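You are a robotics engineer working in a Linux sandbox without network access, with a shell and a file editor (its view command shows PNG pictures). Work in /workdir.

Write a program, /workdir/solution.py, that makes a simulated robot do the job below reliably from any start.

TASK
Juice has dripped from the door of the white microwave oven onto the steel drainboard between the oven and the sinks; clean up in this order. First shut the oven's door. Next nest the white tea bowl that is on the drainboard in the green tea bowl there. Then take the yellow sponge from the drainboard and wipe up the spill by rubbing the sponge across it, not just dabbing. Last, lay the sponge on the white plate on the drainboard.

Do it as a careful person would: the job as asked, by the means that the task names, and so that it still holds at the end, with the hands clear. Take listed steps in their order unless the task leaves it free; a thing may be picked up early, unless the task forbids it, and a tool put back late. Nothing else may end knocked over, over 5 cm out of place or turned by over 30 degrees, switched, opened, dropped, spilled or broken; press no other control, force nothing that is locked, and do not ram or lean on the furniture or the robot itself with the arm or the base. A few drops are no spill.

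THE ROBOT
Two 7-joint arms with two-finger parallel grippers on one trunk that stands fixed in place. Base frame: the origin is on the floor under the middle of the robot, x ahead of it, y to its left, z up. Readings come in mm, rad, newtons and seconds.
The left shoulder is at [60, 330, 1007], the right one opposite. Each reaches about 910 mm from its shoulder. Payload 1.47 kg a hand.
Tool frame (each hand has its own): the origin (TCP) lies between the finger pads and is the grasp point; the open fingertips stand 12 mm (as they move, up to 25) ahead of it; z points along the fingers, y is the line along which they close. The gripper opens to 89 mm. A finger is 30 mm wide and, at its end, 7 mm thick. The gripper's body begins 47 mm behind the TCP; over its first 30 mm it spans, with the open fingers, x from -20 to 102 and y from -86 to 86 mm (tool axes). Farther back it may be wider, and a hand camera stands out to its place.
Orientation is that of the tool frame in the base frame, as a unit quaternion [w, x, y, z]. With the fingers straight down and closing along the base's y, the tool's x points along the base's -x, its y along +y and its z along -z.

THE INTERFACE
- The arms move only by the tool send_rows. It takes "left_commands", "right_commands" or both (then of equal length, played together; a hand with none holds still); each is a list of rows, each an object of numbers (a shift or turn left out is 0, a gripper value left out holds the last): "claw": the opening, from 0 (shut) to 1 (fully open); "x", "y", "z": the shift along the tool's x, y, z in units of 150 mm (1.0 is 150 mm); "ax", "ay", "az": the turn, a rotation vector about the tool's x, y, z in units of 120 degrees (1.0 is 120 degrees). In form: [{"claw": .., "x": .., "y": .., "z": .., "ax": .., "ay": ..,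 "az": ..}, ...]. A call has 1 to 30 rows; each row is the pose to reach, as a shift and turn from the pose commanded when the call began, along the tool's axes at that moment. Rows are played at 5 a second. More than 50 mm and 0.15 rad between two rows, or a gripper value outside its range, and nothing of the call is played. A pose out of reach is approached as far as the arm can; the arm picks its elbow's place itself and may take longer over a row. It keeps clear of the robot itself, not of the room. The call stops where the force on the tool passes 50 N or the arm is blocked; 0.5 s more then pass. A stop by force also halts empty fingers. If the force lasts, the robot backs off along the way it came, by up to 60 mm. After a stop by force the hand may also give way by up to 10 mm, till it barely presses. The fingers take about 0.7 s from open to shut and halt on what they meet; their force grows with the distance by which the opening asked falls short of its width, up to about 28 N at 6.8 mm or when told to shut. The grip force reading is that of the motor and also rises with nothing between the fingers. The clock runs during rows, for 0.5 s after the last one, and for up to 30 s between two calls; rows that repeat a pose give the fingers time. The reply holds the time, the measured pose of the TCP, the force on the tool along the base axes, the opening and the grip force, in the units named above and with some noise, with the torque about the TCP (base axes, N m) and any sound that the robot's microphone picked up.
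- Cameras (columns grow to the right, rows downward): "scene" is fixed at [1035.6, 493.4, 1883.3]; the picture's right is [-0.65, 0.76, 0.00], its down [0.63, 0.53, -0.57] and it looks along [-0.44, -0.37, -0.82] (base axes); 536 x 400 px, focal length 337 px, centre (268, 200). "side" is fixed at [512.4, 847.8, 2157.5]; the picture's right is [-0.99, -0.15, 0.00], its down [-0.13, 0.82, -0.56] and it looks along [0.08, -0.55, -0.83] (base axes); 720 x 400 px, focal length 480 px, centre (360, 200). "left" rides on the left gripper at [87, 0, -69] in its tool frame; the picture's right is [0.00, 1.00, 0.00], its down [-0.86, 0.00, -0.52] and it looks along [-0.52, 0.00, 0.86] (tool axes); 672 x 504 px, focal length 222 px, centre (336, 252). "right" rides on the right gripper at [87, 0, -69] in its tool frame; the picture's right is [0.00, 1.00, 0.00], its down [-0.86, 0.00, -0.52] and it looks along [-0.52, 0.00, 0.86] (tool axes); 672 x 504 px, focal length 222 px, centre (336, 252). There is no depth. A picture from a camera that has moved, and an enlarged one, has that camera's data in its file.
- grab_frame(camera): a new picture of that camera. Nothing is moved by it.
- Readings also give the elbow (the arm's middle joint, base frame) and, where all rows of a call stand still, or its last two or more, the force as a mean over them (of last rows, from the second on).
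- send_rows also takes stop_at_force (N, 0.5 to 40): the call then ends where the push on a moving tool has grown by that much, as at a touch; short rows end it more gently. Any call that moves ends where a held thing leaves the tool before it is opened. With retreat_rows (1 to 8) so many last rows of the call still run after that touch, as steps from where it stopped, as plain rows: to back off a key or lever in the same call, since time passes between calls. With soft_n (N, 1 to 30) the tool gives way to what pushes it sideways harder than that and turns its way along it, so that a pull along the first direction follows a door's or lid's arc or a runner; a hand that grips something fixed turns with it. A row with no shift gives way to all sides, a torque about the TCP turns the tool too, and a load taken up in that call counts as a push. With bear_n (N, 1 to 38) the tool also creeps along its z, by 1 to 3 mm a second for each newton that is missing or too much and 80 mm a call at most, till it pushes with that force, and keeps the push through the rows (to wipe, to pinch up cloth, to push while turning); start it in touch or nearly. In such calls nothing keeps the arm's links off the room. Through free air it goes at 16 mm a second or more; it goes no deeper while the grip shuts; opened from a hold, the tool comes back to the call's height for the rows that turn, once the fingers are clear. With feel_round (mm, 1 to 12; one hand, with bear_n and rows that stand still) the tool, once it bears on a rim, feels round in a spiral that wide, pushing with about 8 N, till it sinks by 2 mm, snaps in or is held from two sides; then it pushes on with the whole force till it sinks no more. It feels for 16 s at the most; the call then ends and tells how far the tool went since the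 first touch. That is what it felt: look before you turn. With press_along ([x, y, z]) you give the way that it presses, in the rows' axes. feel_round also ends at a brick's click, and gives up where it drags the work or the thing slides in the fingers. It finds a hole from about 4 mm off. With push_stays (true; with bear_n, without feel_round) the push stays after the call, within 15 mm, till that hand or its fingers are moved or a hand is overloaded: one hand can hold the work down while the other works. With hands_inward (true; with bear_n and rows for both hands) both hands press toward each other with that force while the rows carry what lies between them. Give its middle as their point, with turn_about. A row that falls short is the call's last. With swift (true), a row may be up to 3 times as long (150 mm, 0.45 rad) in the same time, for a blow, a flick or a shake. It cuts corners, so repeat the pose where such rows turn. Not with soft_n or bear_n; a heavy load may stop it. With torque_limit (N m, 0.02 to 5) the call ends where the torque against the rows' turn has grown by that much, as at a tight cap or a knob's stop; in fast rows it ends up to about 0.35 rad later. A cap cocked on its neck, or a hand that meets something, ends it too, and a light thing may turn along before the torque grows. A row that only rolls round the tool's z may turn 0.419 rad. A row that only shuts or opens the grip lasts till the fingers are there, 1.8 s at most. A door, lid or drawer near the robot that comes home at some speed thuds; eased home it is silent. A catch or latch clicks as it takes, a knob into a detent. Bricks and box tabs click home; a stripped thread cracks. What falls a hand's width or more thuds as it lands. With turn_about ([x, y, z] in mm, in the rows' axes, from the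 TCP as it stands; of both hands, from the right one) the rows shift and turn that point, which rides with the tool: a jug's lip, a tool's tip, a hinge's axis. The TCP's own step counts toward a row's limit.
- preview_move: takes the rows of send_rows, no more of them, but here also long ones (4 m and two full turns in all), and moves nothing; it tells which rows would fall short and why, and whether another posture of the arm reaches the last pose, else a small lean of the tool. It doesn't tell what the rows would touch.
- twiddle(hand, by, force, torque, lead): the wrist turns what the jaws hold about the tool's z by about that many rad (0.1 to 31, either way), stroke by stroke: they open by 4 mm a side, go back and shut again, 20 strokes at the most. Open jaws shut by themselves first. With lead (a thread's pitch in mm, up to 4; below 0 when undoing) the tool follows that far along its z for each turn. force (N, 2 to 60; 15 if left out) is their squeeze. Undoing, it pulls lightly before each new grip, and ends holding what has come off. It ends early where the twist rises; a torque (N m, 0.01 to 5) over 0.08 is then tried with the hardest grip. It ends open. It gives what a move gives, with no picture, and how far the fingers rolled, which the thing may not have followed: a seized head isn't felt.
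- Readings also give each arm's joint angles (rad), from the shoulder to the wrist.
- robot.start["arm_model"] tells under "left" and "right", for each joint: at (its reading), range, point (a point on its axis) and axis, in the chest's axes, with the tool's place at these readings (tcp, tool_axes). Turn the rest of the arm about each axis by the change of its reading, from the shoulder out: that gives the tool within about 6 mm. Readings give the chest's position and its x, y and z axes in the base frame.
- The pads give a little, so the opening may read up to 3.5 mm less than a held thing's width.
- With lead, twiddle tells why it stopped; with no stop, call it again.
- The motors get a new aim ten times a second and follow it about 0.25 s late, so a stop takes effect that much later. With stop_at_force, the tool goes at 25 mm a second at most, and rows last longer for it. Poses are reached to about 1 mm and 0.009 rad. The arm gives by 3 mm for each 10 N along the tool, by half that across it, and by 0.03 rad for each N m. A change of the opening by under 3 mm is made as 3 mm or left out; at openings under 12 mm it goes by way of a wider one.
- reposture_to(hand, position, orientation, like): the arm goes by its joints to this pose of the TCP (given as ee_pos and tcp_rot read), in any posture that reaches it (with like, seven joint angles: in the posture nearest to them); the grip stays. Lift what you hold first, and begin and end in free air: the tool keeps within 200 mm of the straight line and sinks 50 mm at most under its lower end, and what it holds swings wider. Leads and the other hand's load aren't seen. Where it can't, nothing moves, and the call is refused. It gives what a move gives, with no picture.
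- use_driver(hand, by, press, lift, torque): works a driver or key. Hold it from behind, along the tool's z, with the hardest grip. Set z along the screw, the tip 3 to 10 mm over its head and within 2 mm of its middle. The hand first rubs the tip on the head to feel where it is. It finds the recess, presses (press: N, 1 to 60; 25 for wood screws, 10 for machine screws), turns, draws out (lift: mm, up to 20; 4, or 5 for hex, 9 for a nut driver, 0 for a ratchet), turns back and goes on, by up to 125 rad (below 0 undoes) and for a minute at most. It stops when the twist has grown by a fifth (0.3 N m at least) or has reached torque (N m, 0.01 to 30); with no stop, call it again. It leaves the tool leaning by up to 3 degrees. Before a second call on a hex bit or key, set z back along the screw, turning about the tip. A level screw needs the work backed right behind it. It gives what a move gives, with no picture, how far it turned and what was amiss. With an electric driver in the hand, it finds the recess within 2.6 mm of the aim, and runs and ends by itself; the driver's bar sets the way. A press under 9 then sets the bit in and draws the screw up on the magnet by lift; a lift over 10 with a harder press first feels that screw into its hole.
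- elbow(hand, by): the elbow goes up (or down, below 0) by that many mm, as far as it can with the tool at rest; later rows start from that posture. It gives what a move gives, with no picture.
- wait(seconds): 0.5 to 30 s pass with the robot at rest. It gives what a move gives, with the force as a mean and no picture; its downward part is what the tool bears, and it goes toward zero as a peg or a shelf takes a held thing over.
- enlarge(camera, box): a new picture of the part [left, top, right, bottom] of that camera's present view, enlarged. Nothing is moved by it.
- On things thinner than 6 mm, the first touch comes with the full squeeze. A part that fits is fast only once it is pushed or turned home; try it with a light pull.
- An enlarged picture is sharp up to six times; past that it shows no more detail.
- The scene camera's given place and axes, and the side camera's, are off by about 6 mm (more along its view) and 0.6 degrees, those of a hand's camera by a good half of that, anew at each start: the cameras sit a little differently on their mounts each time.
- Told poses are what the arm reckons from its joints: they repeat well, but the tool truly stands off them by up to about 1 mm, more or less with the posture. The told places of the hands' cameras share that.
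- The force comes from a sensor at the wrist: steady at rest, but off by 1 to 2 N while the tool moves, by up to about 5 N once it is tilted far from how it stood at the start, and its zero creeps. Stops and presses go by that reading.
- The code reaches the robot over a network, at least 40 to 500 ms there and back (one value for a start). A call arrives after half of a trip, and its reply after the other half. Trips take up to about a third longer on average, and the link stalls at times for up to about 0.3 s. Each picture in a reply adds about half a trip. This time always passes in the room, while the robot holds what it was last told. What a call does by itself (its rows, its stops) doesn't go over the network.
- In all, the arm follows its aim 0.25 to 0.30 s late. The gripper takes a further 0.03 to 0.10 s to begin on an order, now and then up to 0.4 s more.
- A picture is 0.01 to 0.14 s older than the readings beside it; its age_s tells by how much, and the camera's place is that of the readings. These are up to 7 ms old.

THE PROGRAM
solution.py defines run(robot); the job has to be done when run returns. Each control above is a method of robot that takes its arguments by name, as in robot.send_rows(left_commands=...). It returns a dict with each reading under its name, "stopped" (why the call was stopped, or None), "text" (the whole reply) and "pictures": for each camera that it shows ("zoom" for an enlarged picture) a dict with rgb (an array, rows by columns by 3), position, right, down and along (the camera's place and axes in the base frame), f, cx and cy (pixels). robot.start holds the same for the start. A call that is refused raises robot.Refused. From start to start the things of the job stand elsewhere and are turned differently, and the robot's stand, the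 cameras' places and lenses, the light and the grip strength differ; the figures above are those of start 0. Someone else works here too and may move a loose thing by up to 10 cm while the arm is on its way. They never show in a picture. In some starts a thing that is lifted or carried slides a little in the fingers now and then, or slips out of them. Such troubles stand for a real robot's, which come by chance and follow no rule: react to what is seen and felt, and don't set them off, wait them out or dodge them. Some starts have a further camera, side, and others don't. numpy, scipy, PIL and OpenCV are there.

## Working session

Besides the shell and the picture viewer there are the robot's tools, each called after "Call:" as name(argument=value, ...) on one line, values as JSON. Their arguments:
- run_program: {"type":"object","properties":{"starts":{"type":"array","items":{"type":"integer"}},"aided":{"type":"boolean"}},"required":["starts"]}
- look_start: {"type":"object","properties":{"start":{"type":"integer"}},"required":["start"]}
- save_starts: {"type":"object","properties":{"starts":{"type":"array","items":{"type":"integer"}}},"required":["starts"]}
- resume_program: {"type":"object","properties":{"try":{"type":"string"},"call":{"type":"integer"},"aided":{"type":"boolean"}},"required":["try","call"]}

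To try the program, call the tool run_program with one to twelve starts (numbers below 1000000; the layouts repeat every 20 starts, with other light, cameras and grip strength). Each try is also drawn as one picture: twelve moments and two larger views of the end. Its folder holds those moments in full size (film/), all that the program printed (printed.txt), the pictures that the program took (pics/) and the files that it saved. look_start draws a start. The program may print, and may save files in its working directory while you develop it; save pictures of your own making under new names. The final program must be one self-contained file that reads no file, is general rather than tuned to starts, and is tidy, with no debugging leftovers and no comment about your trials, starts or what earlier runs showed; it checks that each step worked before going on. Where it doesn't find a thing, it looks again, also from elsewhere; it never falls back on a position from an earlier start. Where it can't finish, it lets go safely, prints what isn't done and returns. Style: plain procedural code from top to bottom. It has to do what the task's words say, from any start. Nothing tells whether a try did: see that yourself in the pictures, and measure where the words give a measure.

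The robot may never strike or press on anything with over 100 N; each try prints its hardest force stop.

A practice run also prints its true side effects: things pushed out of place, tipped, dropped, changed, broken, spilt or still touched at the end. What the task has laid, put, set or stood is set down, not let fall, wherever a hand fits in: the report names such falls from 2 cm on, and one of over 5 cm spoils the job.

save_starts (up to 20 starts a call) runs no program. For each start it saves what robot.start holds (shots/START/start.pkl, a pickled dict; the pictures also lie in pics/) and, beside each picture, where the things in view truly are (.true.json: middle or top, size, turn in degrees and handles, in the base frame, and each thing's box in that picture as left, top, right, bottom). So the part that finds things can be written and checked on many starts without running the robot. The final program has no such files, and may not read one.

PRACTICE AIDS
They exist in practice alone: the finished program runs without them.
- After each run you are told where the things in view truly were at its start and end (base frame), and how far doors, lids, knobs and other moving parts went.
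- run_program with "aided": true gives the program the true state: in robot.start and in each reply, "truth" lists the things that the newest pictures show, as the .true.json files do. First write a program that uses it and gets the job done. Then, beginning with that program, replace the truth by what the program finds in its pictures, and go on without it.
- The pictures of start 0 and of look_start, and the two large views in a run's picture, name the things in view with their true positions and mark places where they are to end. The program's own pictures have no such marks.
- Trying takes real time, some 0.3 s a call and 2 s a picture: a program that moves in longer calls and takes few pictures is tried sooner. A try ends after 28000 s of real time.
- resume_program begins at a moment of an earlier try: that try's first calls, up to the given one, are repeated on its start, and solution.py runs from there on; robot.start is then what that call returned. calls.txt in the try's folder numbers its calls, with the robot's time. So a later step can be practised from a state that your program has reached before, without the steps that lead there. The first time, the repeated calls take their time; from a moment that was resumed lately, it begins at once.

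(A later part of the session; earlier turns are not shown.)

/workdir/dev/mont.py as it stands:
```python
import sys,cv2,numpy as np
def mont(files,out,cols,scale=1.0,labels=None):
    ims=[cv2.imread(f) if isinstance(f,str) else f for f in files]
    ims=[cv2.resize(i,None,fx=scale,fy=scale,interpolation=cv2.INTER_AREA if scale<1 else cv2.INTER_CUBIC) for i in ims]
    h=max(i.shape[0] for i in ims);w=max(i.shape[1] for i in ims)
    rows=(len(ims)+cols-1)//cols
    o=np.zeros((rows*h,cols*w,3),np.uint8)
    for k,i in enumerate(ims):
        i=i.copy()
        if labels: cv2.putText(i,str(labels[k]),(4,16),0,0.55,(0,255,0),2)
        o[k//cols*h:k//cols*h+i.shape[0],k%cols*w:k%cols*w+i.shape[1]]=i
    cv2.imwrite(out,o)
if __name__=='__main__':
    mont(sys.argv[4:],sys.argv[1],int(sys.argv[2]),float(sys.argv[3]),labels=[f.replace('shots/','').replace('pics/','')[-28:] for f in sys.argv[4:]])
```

View /workdir/dev/m1.png

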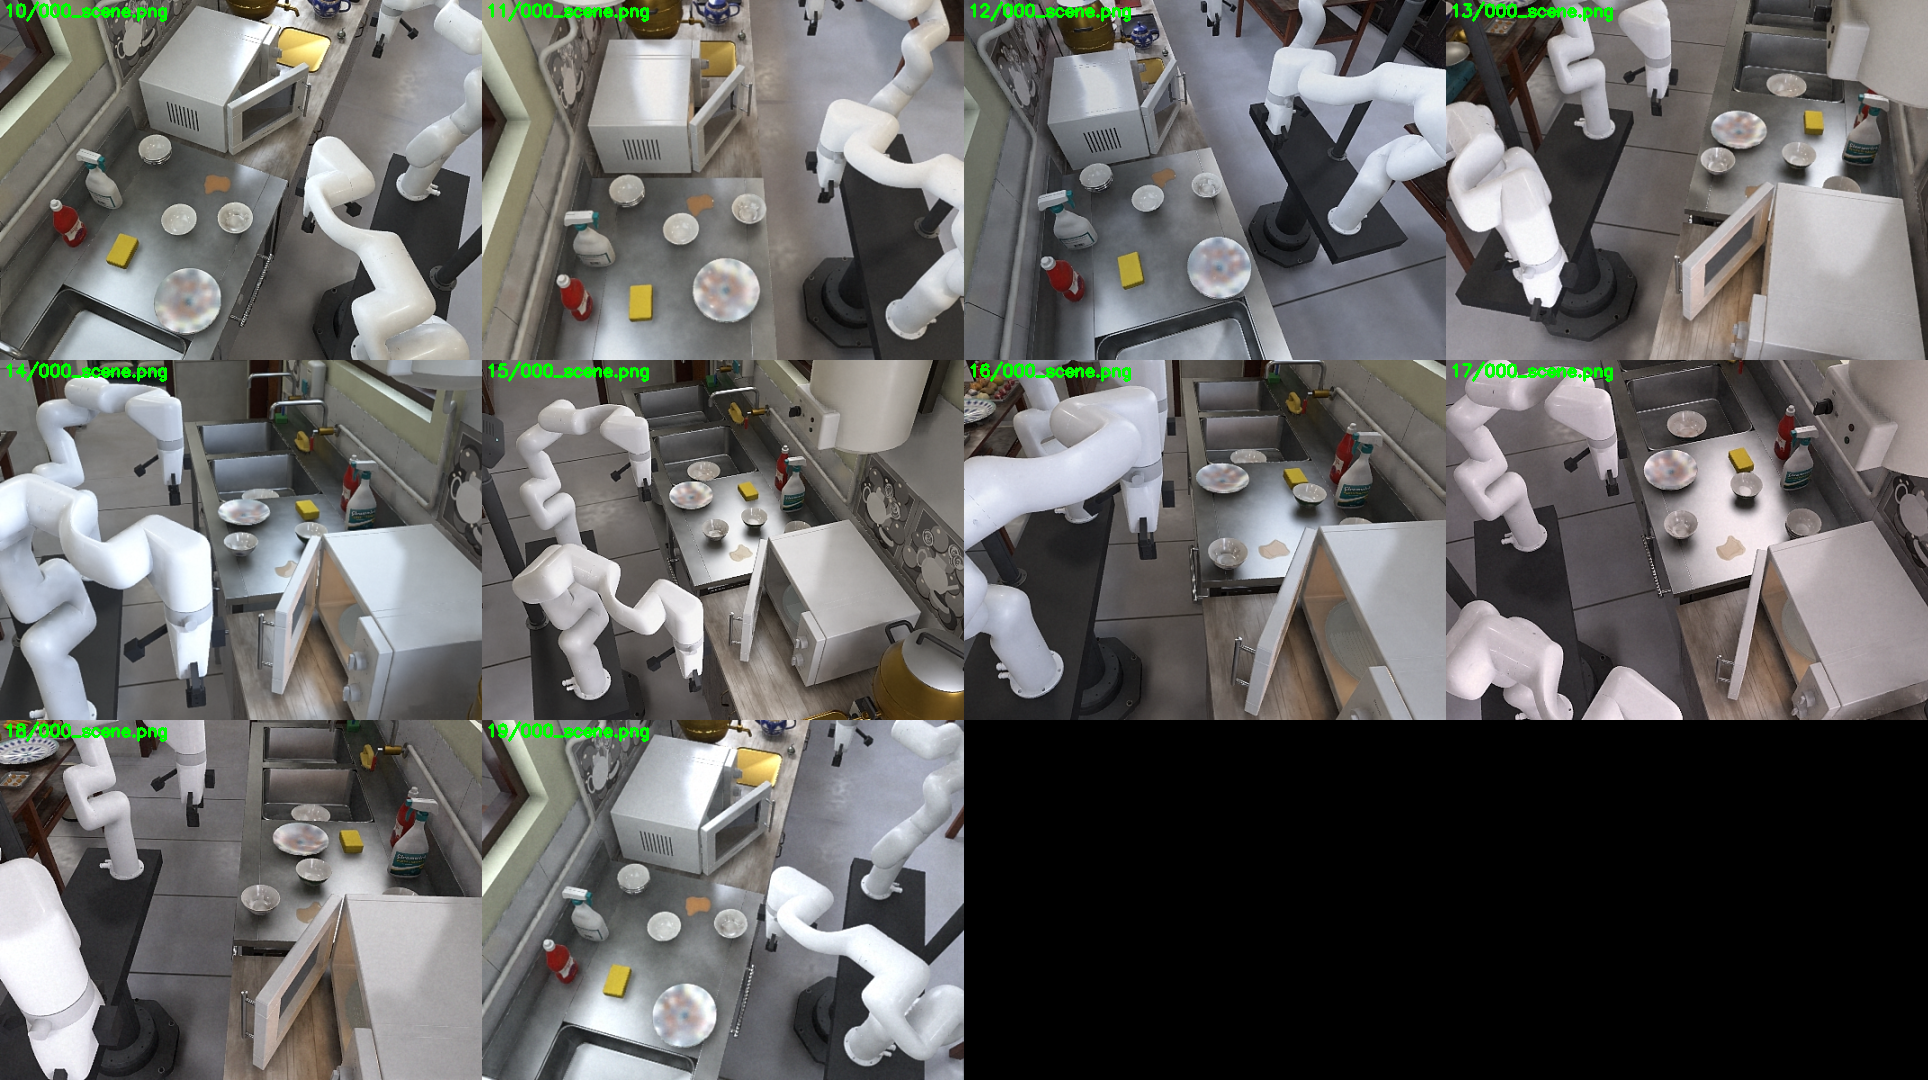

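View /workdir/dev/m2.png

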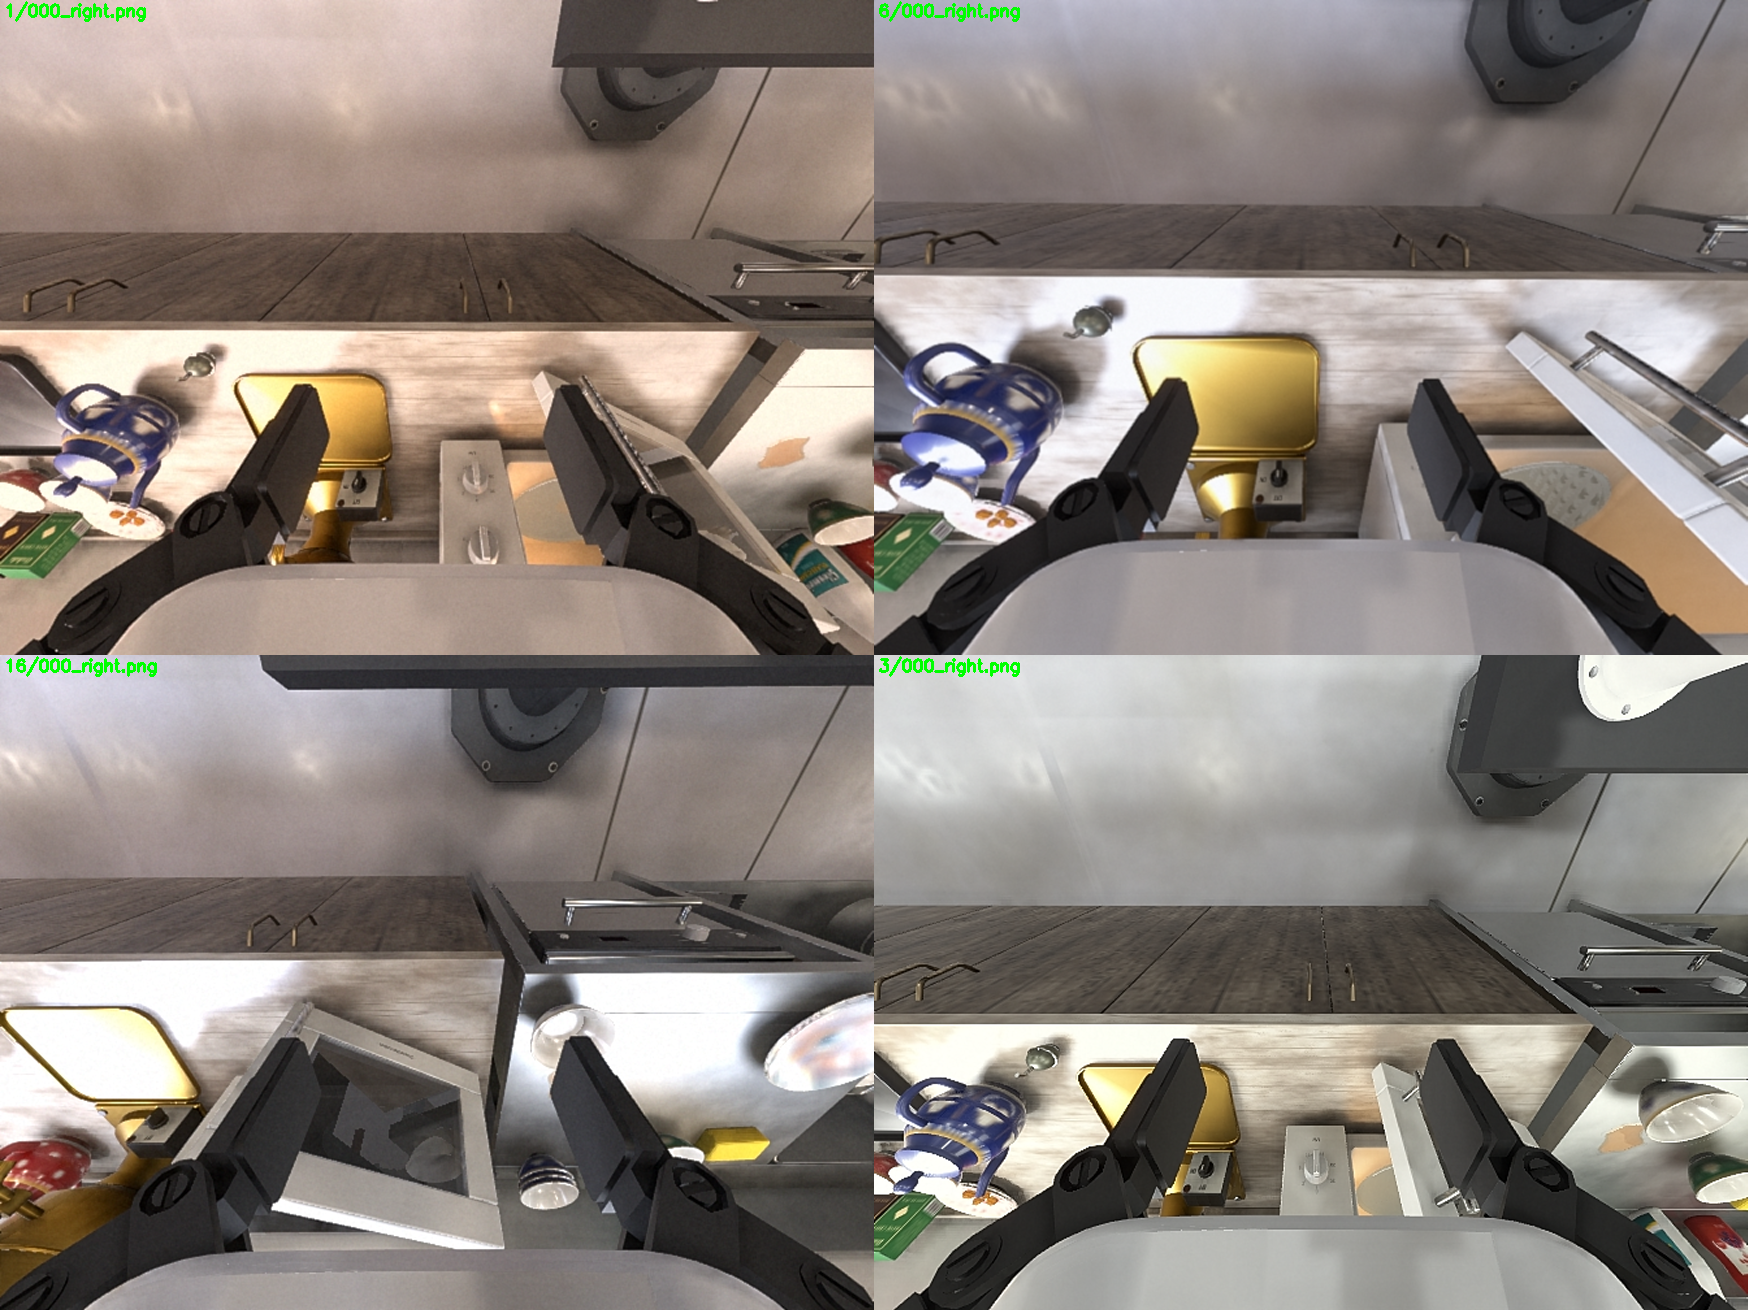

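```bash
cd /workdir; cat > dev/base.py <<'E'
import numpy as np, cv2, pickle
from scipy.spatial.transform import Rotation as Rot
UP=np.array([0,0,1.0])
state={}
def note(r):
    state.clear(); state.update(r); return r
def pose(hand):
    w,x,y,z=state[hand+'_tcp_rot']
    return np.array(state[hand+'_ee_pos'],float), Rot.from_quat([x,y,z,w]).as_matrix()
def aim(heading,tilt,roll=0.0):
    """tool pointing along heading (deg), tilt (deg) off straight down, camera on top; then rolled about its z"""
    base=np.diag([1.0,-1.0,-1.0])
    return Rot.from_euler('ZY',[heading,-tilt],degrees=True).as_matrix()@base@Rot.from_euler('z',roll,degrees=True).as_matrix()
def path(p0,R0,p1,R1,step=45,turn=0.14):
    rv=Rot.from_matrix(R0.T@R1).as_rotvec()
    n=max(1,int(np.ceil(max(np.linalg.norm(p1-p0)/step,np.linalg.norm(rv)/turn))))
    return [(p0+(p1-p0)*k/n,R0@Rot.from_rotvec(rv*k/n).as_matrix()) for k in range(1,n+1)]
def rows(hand,poses,claw=None):
    p0,R0=pose(hand); out=[]
    for p,R in poses:
        d=R0.T@(p-p0)/150; a=Rot.from_matrix(R0.T@R).as_rotvec()/np.radians(120)
        r=dict(zip(('x','y','z','ax','ay','az'),map(float,[*d,*a])))
        if claw is not None: r['claw']=float(claw)
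        out.append(r)
    return out
def go(robot,hand,*targets,claw=None,step=45,turn=0.14,**kw):
    p,R=pose(hand); poses=[]
    for q,S in targets:
        q=np.array(q,float); poses+=path(p,R,q,S,step,turn); p,R=q,S
    while poses:
        n=0; R0=pose(hand)[1]
        while n<min(30,len(poses)) and Rot.from_matrix(R0.T@poses[n][1]).magnitude()<2.0: n+=1
        r=note(robot.send_rows(**{hand+'_commands':rows(hand,poses[:n],claw)},**kw))
        poses=poses[n:]
        if r['stopped']: break
    return r
def grip(robot,hand,claw,n=2):
    return note(robot.send_rows(**{hand+'_commands':[{'claw':float(claw)}]*n}))
def show(tag,hand):
    print(tag,'t',state['clock'],state[hand+'_ee_pos'],'F',state[hand+'_contact_force'],'gap',state[hand+'_finger_gap'],state[hand+'_grasp_force'],'q',state[hand+'_joint angles'],'el',state[hand+'_elbow'],'stop',state['stopped'],list(state.get('pictures',{})))
E
cat > dev/e1.py <<'E'
def run(robot):
    note(robot.start)
    p,R=pose('left')
    r=go(robot,'left',([430,200,1200],aim(-90,0)),([450,200,1200],aim(0,20)),([520,200,1200],aim(0,35)),claw=0)
    print(r['text']); print(r.keys()); show('a','left')
    g=robot.grab_frame(camera='left'); print(g['text'], g.keys())
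    z=robot.enlarge(camera='left',box=[168,60,504,312]); print(z['text'],{k:(v.shape if k=='rgb' else v) for k,v in z['pictures']['zoom'].items()})
    go(robot,'left',([470,200,1000],aim(0,80))); show('b','left')
    robot.grab_frame(camera='left')
    go(robot,'left',([700,250,1100],aim(0,40))); show('c','left')
    robot.grab_frame(camera='left')
    go(robot,'left',([450,300,1200],aim(0,30))); show('d','left')
    go(robot,'right',([400,-450,1250],aim(-90,0)),([450,-350,1250],aim(0,20)),([520,-300,1250],aim(0,35)),claw=0); show('e','right')
    robot.grab_frame(camera='right')
    go(robot,'right',([440,-330,1080],aim(0,70))); show('f','right')
    robot.grab_frame(camera='right')
    pv=robot.preview_move(left_commands=rows('left',[(np.array([880,420,880.]),aim(0,20))])); print(pv['text'],pv.keys())
    pv=robot.preview_move(left_commands=rows('left',[(np.array([880,420,880.]),aim(0,45))])); print(pv['text'],pv.keys())
E
cat dev/base.py dev/e1.py > solution.py
```

```text
(no output)
```

Call:
run_program(starts=[0], aided=true)

```text
start 0: the program ran to its end; ended at 28 s after 16 calls; force stops 0; side effects: none; picture: runs/002_start0/film.png
truly, at the start (base frame, mm): microwave door middle [650.0, -253.0, 946.0], turned to 30.0 degrees (shut 0.0, open 100.0); tea bowl middle [573.0, 16.0, 877.0], turned -82.0 degrees; tea bowl middle [888.0, 230.0, 877.0], turned 106.0 degrees; sponge middle [880.0, 420.0, 868.0]; plate middle [613.0, 415.0, 864.0], turned -99.0 degrees; microwave power dial middle [710.0, -499.0, 999.0], turned to 180.0 degrees (shut 0.0, open 180.0)
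truly, at the end (base frame, mm): microwave door middle [650.0, -253.0, 946.0], turned to 30.0 degrees (shut 0.0, open 100.0); tea bowl middle [573.0, 16.0, 877.0], turned -82.0 degrees; tea bowl middle [888.0, 230.0, 877.0], turned 106.0 degrees; sponge middle [880.0, 420.0, 868.0]; plate middle [613.0, 415.0, 864.0], turned -99.0 degrees; microwave power dial middle [710.0, -499.0, 999.0], turned to 180.0 degrees (shut 0.0, open 180.0); microwave timer dial middle [710.0, -499.0, 902.0], turned to 0.0 degrees (shut 0.0, open 300.0)
truly, parts that move: microwave door turns from 0 (shut) to 100 (open) degrees: 30 at the start, 30 to 30 on the way, 30 at the end; microwave power dial turns from 0 (shut) to 180 (open) degrees: 180 at the start, 180 to 180 on the way, 180 at the end; glasswasher program dial turns from 0 (shut) to 240 (open) degrees: 0 at the start, 0 to 0 on the way, 0 at the end; glasswasher power button slides from 0 (shut) to 2 (open) mm: -0 at the start, -0 to -0 on the way, -0 at the end; spray bottle trigger turns from 0 (shut) to 20 (open) degrees: -0 at the start, -0 to -0 on the way, -0 at the end; microwave timer dial turns from 0 (shut) to 300 (open) degrees: 0 at the start, 0 to 0 on the way, 0 at the end
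ue: [-0.05, 0.0, 0.0]
right_finger_gap: 88.9
right_grasp_force: 0.1
right_joint angles: [-0.475, -0.204, -0.232, 1.646, -0.045, 1.695, 2.433]
right_elbow: [45.9, -336.1, 1304.1]
left joints allow a turn about the tool's z of: [3.84, -3.491]
chest position: [0.0, -0.1, 1006.9]
chest axes: [[1.0, 0.0, 0.0], [0.0, 1.0, 0.0], [0.0, 0.0, 1.0]]
dict_keys(['stopped', 'text', 'clock', 'left_ee_pos', 'left_tcp_rot', 'left_contact_force', 'left_ft_torque', 'left_finger_gap', 'left_grasp_force', 'left_joint angles', 'left_elbow', 'right_ee_pos', 'right_tcp_rot', 'right_contact_force', 'right_ft_torque', 'right_finger_gap', 'right_grasp_force', 'right_joint angles', 'right_elbow', "left joints allow a turn about the tool's z of", 'chest position', 'chest axes', 'truth', 'pictures'])
a t 7.2 [519.1, 199.6, 1199.8] F [-0.2, 0.0, -0.1] gap 0.0 22.4 q [0.567, -0.407, -0.159, 2.002, -0.353, 0.993, 0.511] el [7.0, 374.0, 1297.0] stop None []
taken dict_keys(['stopped', 'text', 'taken', 'truth', 'pictures'])
2.00 times; it has an f, cx and cy of its own {'position': array([ 550.1,  199.6, 1306.4]), 'right': array([-0.0019, -1.    , -0.0056]), 'down': array([-0.9975,  0.0023, -0.0696]), 'along': array([ 0.0696,  0.0055, -0.9975]), 'f': 444.3, 'cx': 336.0, 'cy': 384.0, 'age_s': 0.049, 'rgb': (504, 672, 3)}
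b t 11.1 [470.8, 200.0, 999.9] F [0.0, 0.1, 0.1] gap 0.0 23.1 q [0.803, -0.559, -0.333, 2.878, -2.386, 0.834, 2.48] el [-6.0, 422.9, 1281.9] stop None []
c t 13.9 [700.8, 249.1, 1100.7] F [0.2, 0.1, 0.0] gap 0.0 22.6 q [0.805, 0.134, -0.695, 1.833, -0.016, 0.517, 0.155] el [138.9, 296.0, 1291.9] stop None []
d t 17.4 [449.5, 299.7, 1198.8] F [-0.7, 0.3, 0.2] gap 0.0 22.5 q [0.784, -0.731, -0.398, 2.121, -0.496, 1.236, 0.469] el [-39.0, 457.0, 1257.0] stop None []
e t 24.6 [520.2, -299.8, 1250.0] F [0.2, 0.0, 0.0] gap 0.0 22.1 q [0.148, -0.429, -0.045, 1.89, -0.082, 1.075, 0.112] el [-12.8, -342.9, 1295.1] stop None []
f t 27.0 [440.1, -329.3, 1079.7] F [-0.1, -0.2, -0.4] gap 0.0 22.7 q [-0.061, -0.92, -0.026, 3.107, -0.223, -0.279, 0.169] el [-140.9, -319.1, 1225.9] stop None []
left hand would fall short: row 1 (row 1: the arm is stretched; short by 33.0 mm and 0.017 rad; no clear posture reaches the last pose from here; it does with the tool turned by [0.0, -0.524, 0.0] rad about the base axes) dict_keys(['stopped', 'text', 'left hand would fall short', 'truth', 'pictures'])
every row is in reach dict_keys(['stopped', 'text', 'every row is in reach', 'truth', 'pictures'])
```

```bash
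cd /workdir; ls -R runs/002_start0 | head -60; cat runs/002_start0/calls.txt | cut -c1-200; cat runs/002_start0/pics/*zoom*.json | head -5
```

```text
runs/002_start0:
calls.txt
film
film.png
pics
printed.txt
solution.py

runs/002_start0/film:
00_0s.png
01_0s.png
02_7s.png
03_7s.png
04_14s.png
05_14s.png
06_21s.png
07_21s.png
08_27s.png
09_27s.png
10_28s.png
11_28s.png

runs/002_start0/pics:
000_left.json
000_left.png
000_right.json
000_right.png
000_scene.json
000_scene.png
000_side.json
000_side.png
004_left.json
004_left.png
005_zoom.json
005_zoom.png
007_left.json
007_left.png
010_left.json
010_left.png
015_right.json
015_right.png
018_right.json
018_right.png
1 3.9 s send_rows
2 7.2 s send_rows
3 7.5 s grab_frame
4 8.0 s enlarge
5 11.1 s send_rows
6 11.4 s grab_frame
7 13.9 s send_rows
8 14.2 s grab_frame
9 17.4 s send_rows
10 21.4 s send_rows
11 24.6 s send_rows
12 24.9 s grab_frame
13 27.0 s send_rows
14 27.3 s grab_frame
15 27.8 s preview_move
16 28.1 s preview_move
{"position": [550.1, 199.6, 1306.4], "right": [-0.0019, -1.0, -0.0056], "down": [-0.9975, 0.0023, -0.0696], "along": [0.0696, 0.0055, -0.9975], "f": 444.3, "cx": 336.0, "cy": 384.0, "age_s": 0.049}
```

View /workdir/runs/002_start0/film.png

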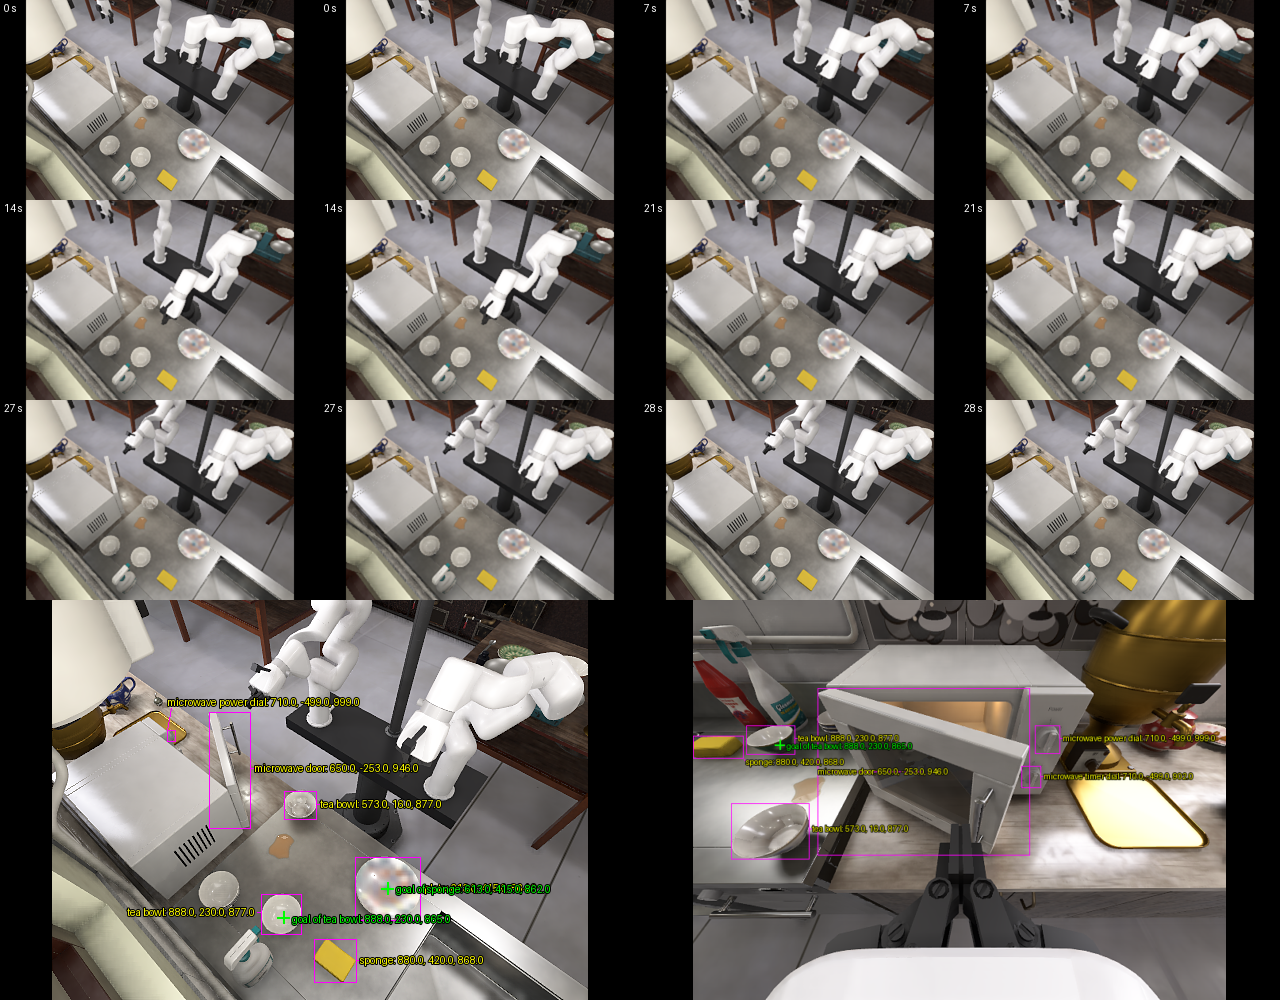

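```bash
cd /workdir; P=runs/002_start0/pics; python3 dev/mont.py dev/m1.png 3 1 $P/004_left.png $P/005_zoom.png $P/007_left.png $P/010_left.png $P/015_right.png $P/018_right.png
```

```text
(no output)
```

View /workdir/dev/m1.png

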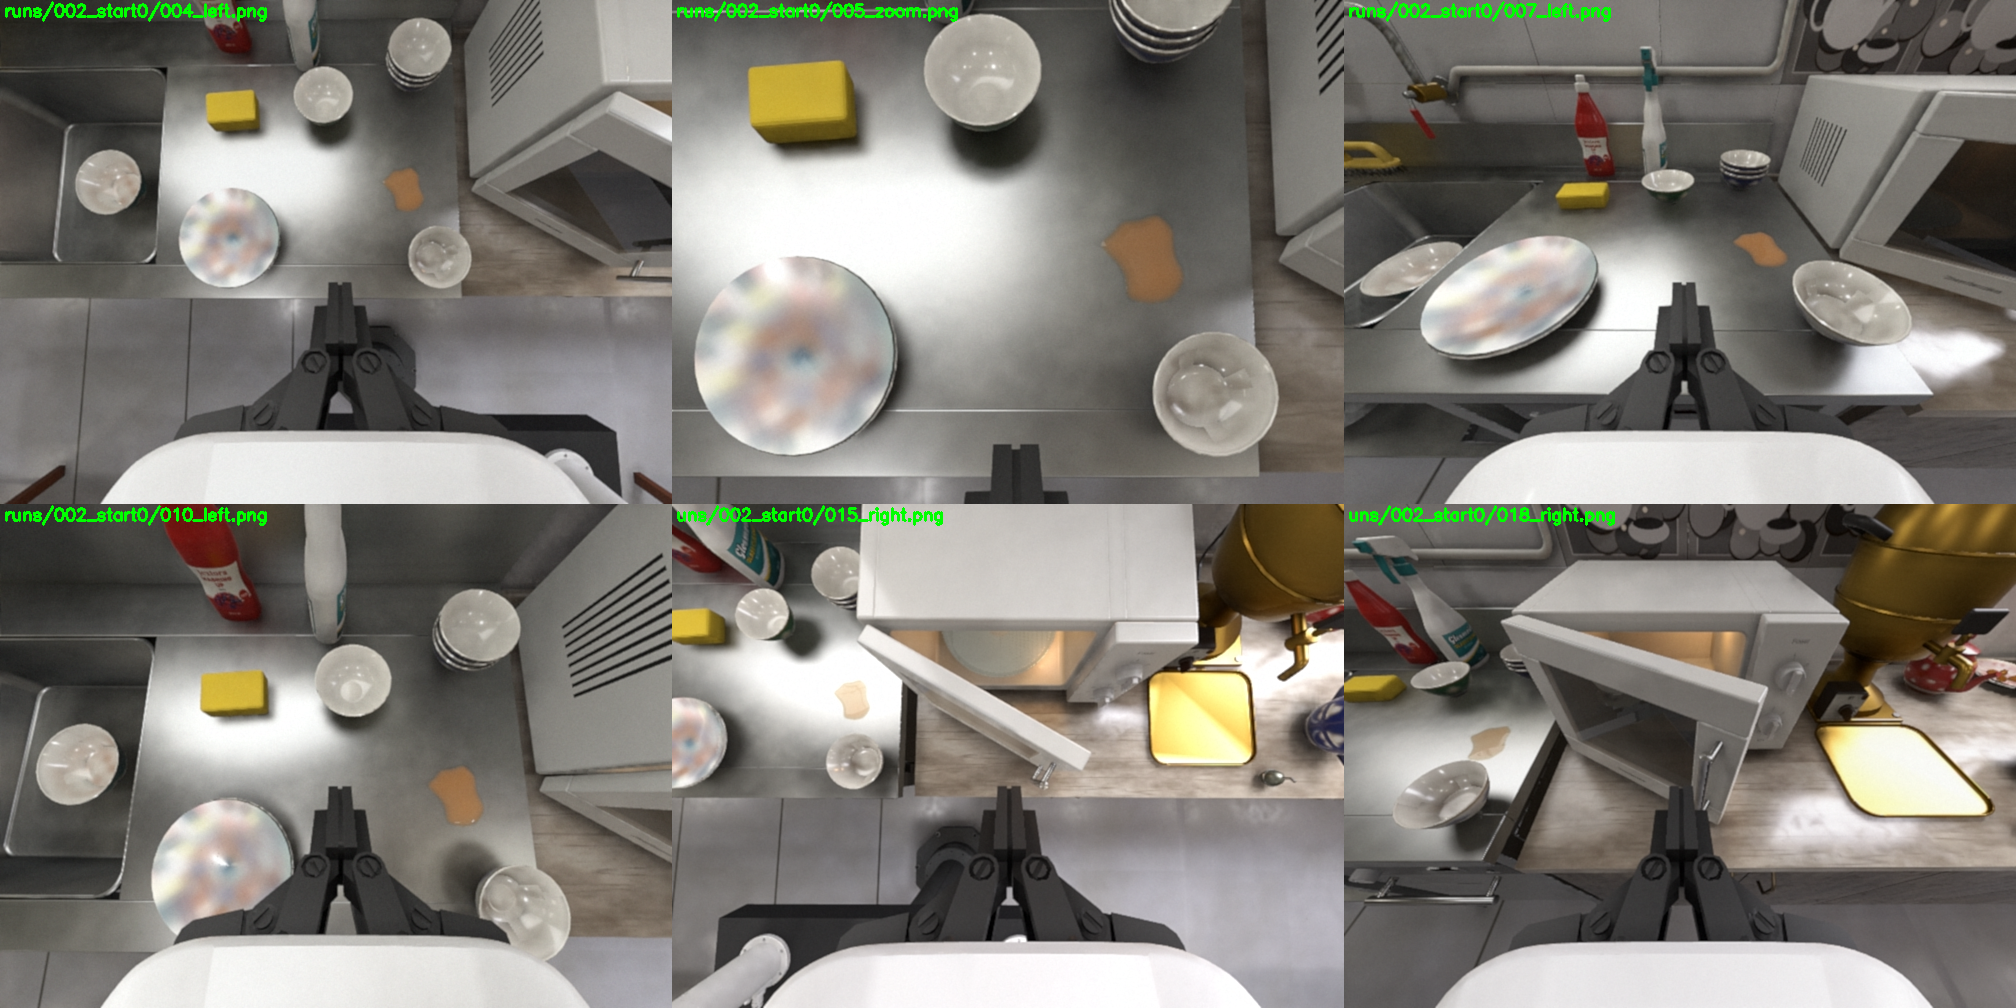

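```bash
cd /workdir; cat > dev/e2.py <<'E'
def proj(c,P):
    d=np.asarray(P,float)-c['position']; z=d@c['along']
    return np.stack([c['cx']+c['f']*(d@c['right'])/z,c['cy']+c['f']*(d@c['down'])/z],-1)
def zoom(robot,hand,P,size):
    c=robot.grab_frame(camera=hand)['pictures'][hand]
    u,v=proj(c,P); h=c['f']*size/2/((np.array(P)-c['position'])@c['along'])
    h=max(h,56)
    return robot.enlarge(camera=hand,box=[int(max(0,u-h)),int(max(0,v-.75*h)),int(min(671,u+h)),int(min(503,v+.75*h))])
def run(robot):
    note(robot.start)
    go(robot,'left',([420,40,1100],aim(0,20,180)),([440,20,915],aim(0,35,180))); show('a','left')
    zoom(robot,'left',[573,16,877],150)
    zoom(robot,'left',[613,415,864],260)
    go(robot,'left',([420,100,1100],aim(0,20,180)),([430,200,1200],aim(-90,0)),([450,200,1200],aim(0,20)),([820,420,1000],aim(0,45)),claw=0); show('b','left')
    zoom(robot,'left',[880,420,868],150)
    go(robot,'left',([600,16,1050],aim(0,31))); show('c','left')
    zoom(robot,'left',[573,16,877],150)
    go(robot,'left',([450,300,1200],aim(0,30))); show('d','left')
    go(robot,'right',([400,-450,1250],aim(-90,0)),([450,-350,1250],aim(0,20)),([620,-300,1230],aim(0,35)),claw=0); show('e','right')
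    zoom(robot,'right',[650,-320,1075],600)
E
cat dev/base.py dev/e2.py > solution.py
```

```text
(no output)
```

Call:
run_program(starts=[0], aided=true)

```text
start 0: the program ran to its end; ended at 30 s after 17 calls; force stops 0; side effects: none; picture: runs/003_start0/film.png
truly, at the start (base frame, mm): microwave door middle [650.0, -253.0, 946.0], turned to 30.0 degrees (shut 0.0, open 100.0); tea bowl middle [573.0, 16.0, 877.0], turned -82.0 degrees; tea bowl middle [888.0, 230.0, 877.0], turned 106.0 degrees; sponge middle [880.0, 420.0, 868.0]; plate middle [613.0, 415.0, 864.0], turned -99.0 degrees; microwave power dial middle [710.0, -499.0, 999.0], turned to 180.0 degrees (shut 0.0, open 180.0)
truly, at the end (base frame, mm): microwave door middle [650.0, -253.0, 946.0], turned to 30.0 degrees (shut 0.0, open 100.0); tea bowl middle [573.0, 16.0, 877.0], turned -82.0 degrees; tea bowl middle [888.0, 230.0, 877.0], turned 106.0 degrees; sponge middle [880.0, 420.0, 868.0]; plate middle [613.0, 415.0, 864.0], turned -99.0 degrees; microwave power dial middle [710.0, -499.0, 999.0], turned to 180.0 degrees (shut 0.0, open 180.0); microwave timer dial middle [710.0, -499.0, 902.0], turned to 0.0 degrees (shut 0.0, open 300.0); water heater switch middle [778.0, -140.0, 1585.0], turned to 0.0 degrees (shut 0.0, open 90.0)
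truly, parts that move: microwave door turns from 0 (shut) to 100 (open) degrees: 30 at the start, 30 to 30 on the way, 30 at the end; microwave power dial turns from 0 (shut) to 180 (open) degrees: 180 at the start, 180 to 180 on the way, 180 at the end; glasswasher program dial turns from 0 (shut) to 240 (open) degrees: 0 at the start, 0 to 0 on the way, 0 at the end; glasswasher start button slides from 0 (shut) to 2 (open) mm: -0 at the start, -0 to -0 on the way, -0 at the end; spray bottle trigger turns from 0 (shut) to 20 (open) degrees: -0 at the start, -0 to -0 on the way, -0 at the end; hot tap lever turns from 0 (shut) to 90 (open) degrees: 0 at the start, 0 to 0 on the way, 0 at the end; microwave timer dial turns from 0 (shut) to 300 (open) degrees: 0 at the start, 0 to 0 on the way, 0 at the end; water heater switch turns from 0 (shut) to 90 (open) degrees: 0 at the start, 0 to 0 on the way, 0 at the end
a t 2.6 [439.4, 20.2, 914.5] F [0.0, 0.0, 0.6] gap 88.9 0.1 q [1.035, -0.059, -0.251, 2.409, -0.963, 0.536, -1.567] el [87.9, 308.0, 1303.0] stop None []
b t 14.3 [821.3, 419.4, 1001.4] F [-0.2, 0.2, 0.6] gap 0.0 23.1 q [0.091, 0.595, -0.26, 1.478, 0.604, 0.347, -0.565] el [267.0, 324.9, 1220.9] stop None []
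c t 18.4 [600.7, 16.4, 1048.9] F [-0.4, 0.5, 0.3] gap 0.0 22.6 q [1.25, 0.22, -0.705, 1.78, -0.223, 0.742, 0.723] el [124.9, 243.0, 1283.9] stop None []
d t 21.9 [450.7, 298.9, 1200.8] F [-0.3, 0.5, -0.4] gap 0.0 22.5 q [1.11, -0.831, -0.536, 2.082, -0.7, 1.374, 0.625] el [1.0, 509.0, 1238.0] stop None []
e t 29.4 [619.8, -301.5, 1229.6] F [0.1, 0.2, 0.0] gap 0.0 22.7 q [0.155, -0.12, -0.082, 1.669, -0.063, 0.99, 0.091] el [77.1, -332.1, 1303.8] stop None []
```

```bash
cd /workdir; P=runs/003_start0/pics; ls $P/*zoom.png; python3 dev/mont.py dev/m1.png 3 1 $P/*zoom.png
```

```text
runs/003_start0/pics/003_zoom.png
runs/003_start0/pics/005_zoom.png
runs/003_start0/pics/011_zoom.png
runs/003_start0/pics/014_zoom.png
runs/003_start0/pics/021_zoom.png
```

View /workdir/dev/m1.png

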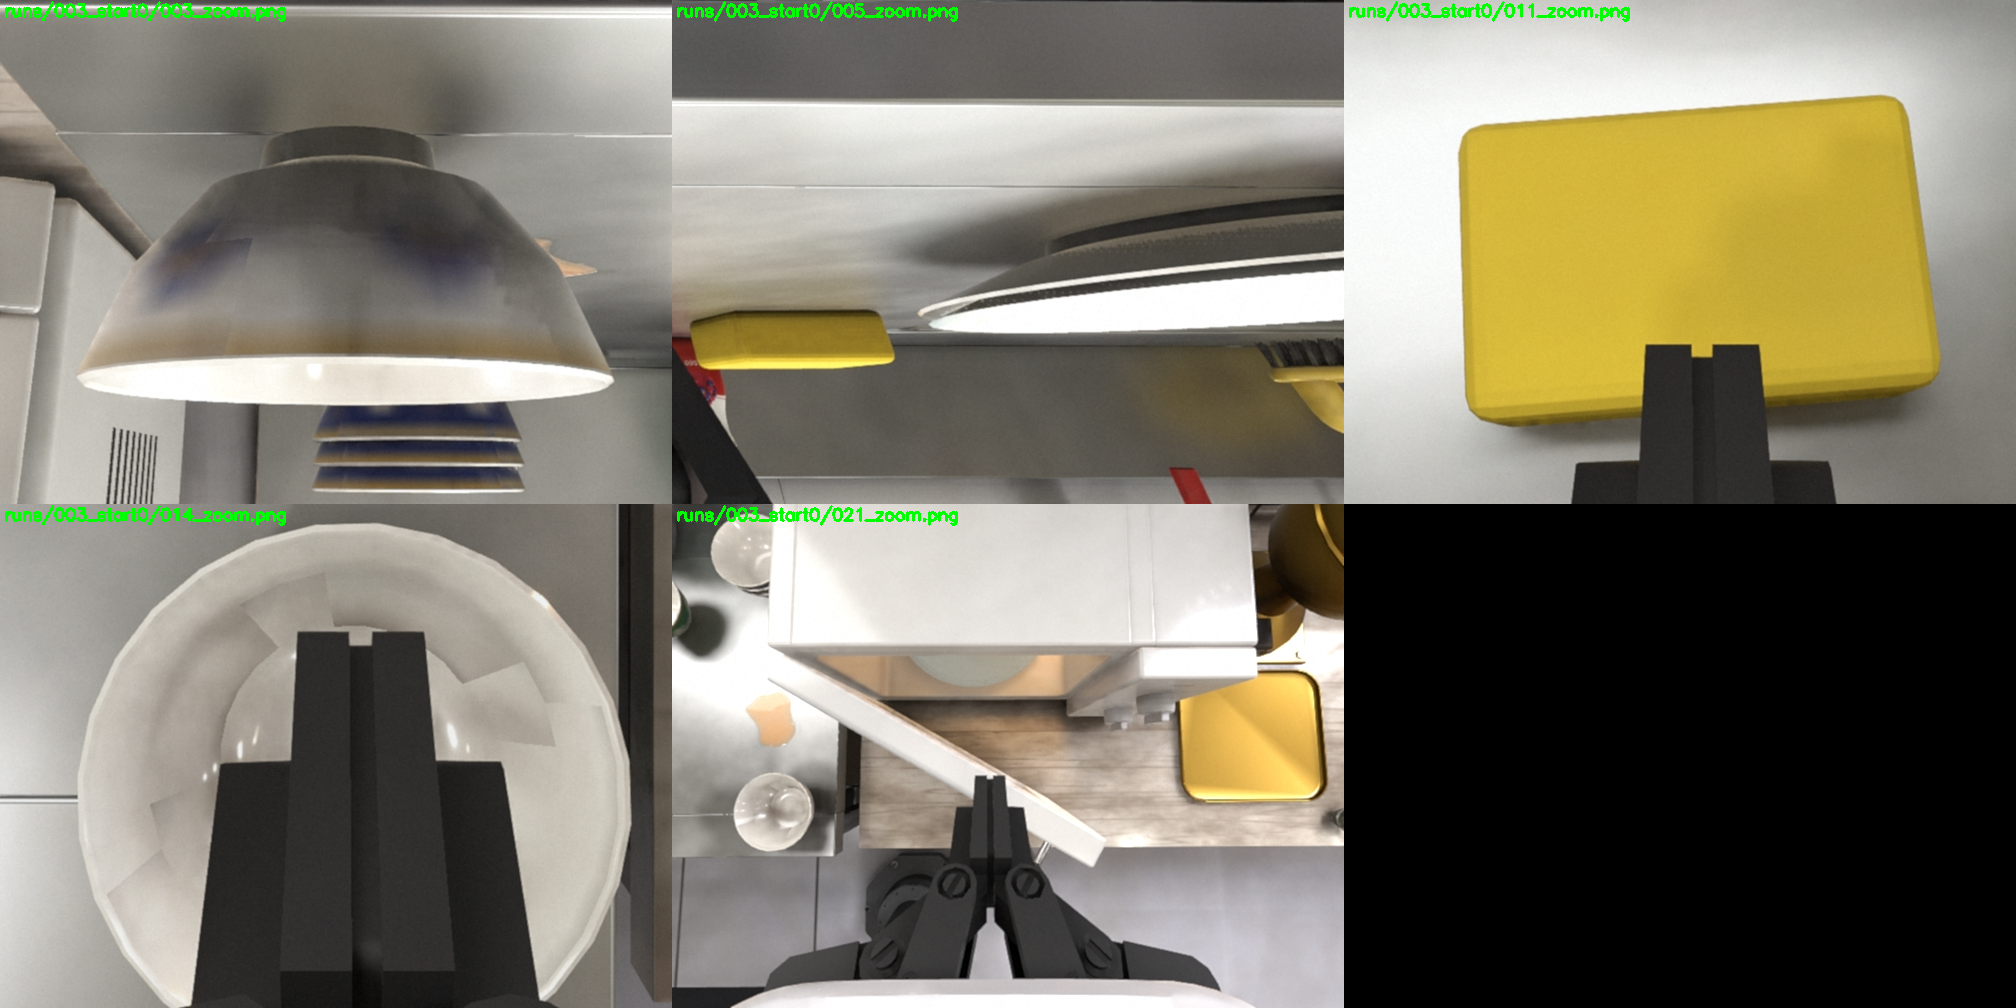

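```bash
cd /workdir; cat > dev/util.py <<'E'
import json,cv2,numpy as np,pickle,glob
def load(f):
    f=f.replace('.png','')
    c=json.load(open(f+'.json'))
    for k in ('position','right','down','along'): c[k]=np.array(c[k],float)
    c['rgb']=cv2.imread(f+'.png')[...,::-1].copy(); return c
def ray(c,u,v):
    d=c['along']+(u-c['cx'])/c['f']*c['right']+(v-c['cy'])/c['f']*c['down']; return d/np.linalg.norm(d)
def onp(c,u,v,val,ax=2):
    d=ray(c,u,v); return c['position']+d*(val-c['position'][ax])/d[ax]
def tri(*obs):
    A=0;b=0
    for c,u,v in obs:
        d=ray(c,u,v);M=np.eye(3)-np.outer(d,d);A=A+M;b=b+M@c['position']
    return np.linalg.solve(A,b)
def proj(c,P):
    d=np.asarray(P,float)-c['position']; z=d@c['along']
    return np.stack([c['cx']+c['f']*(d@c['right'])/z,c['cy']+c['f']*(d@c['down'])/z],-1)
np.set_printoptions(precision=1,suppress=True,linewidth=160)
E
cat > dev/t.py <<'E'
import sys; sys.path.insert(0,'dev')
from util import *
c=load('runs/003_start0/pics/003_zoom'); print(c['position'])
for l,r in [((78,378),(613,380)),((96,335),(595,335)),((108,308),(580,305)),((135,262),(553,255)),((165,228),(522,220)),((212,183),(478,181)),((262,163),(434,166)),((266,143),(430,145))]:
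    a=onp(c,*l,573,0);b=onp(c,*r,573,0); d=573-c['position'][0]
    h=np.linalg.norm(a-b)/2
    print(a,b,'r',h*d/np.hypot(d,h))
c=load('runs/003_start0/pics/011_zoom')
for u,v in [(116,132),(561,95),(597,378),(124,422)]: print(onp(c,u,v,883))
c=load('runs/003_start0/pics/014_zoom')
print(onp(c,78,300,903),onp(c,630,300,903),onp(c,354,19,903))
a=load('runs/002_start0/pics/015_right');b=load('runs/002_start0/pics/018_right');z=load('runs/003_start0/pics/021_zoom');l=load('runs/002_start0/pics/004_left')
print('body front right',tri((a,1197-672,618-504),(z,1256-672,645-504)),tri((a,1197-672,618-504),(b,1835-1344,610-504)))
print('body front left',tri((a,860-672,618-504),(z,769-672,645-504)),tri((a,860-672,618-504),(l,604,84)))
print('door free front',tri((a,1082-672,768-504),(z,1095-672,865-504)),tri((a,1082-672,768-504),(b,1762-1344,698-504)))
print('door hinge front',tri((a,859-672,642-504),(b,1502-1344,620-504)))
print('panel front right',tri((a,1197-672,641-504),(b,1849-1344,620-504)))
print('back',onp(b,1578-1344,561-504,1075),onp(b,1769-1344,561-504,1075))
E
python3 dev/t.py
python3 - <<'E'
import cv2
a=cv2.imread('/workdir/runs/002_start0/pics/018_right.png')[40:340,140:540]
b=cv2.imread('/workdir/runs/002_start0/pics/015_right.png')[20:320,150:550]
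import numpy as np
cv2.imwrite('/workdir/dev/m1.png',cv2.resize(np.hstack([a,b]),None,fx=2.4,fy=2.4,interpolation=cv2.INTER_CUBIC))
E
```

```text
[328.5  20.4 921.6]
[573.  -39.7 903.6] [573.   75.1 903.8] r 55.85586741813593
[573.  -36.7 894.7] [573.   72.  894.5] r 53.062236578551435
[573.  -34.7 889. ] [573.   69.2 888.2] r 50.81290712138381
[573.  -29.6 879.1] [573.   64.  877.3] r 45.98750422018673
[573.  -23.5 871.5] [573.   57.5 869.4] r 39.96502837578648
[573.  -13.5 861.1] [573.   47.9 860.4] r 30.424900909387663
[573.   -2.1 856.3] [573.   37.8 856.9] r 19.899943272697676
[573.   -1.4 851.6] [573.   37.  851.9] r 19.127429800759913
[903.8 467.2 883. ]
[911.6 371.  883. ]
[850.8 367.  883. ]
[842.6 463.  883. ]
[569.9  68.9 903. ] [569.8 -43.1 903. ] [626.9  13.  903. ]
body front right [ 750.2 -543.5 1078.9] [ 754.5 -546.5 1072.9]
body front left [ 753.5  -99.5 1072. ] [ 754.4  -99.2 1069.8]
door free front [ 555.  -394.1 1073.3] [ 554.7 -394.8 1072.7]
door hinge front [ 719.9 -101.4 1071.9]
panel front right [ 724.4 -550.1 1070.2]
back [1040.9 -108.5 1075. ] [1043.1 -526.2 1075. ]
```

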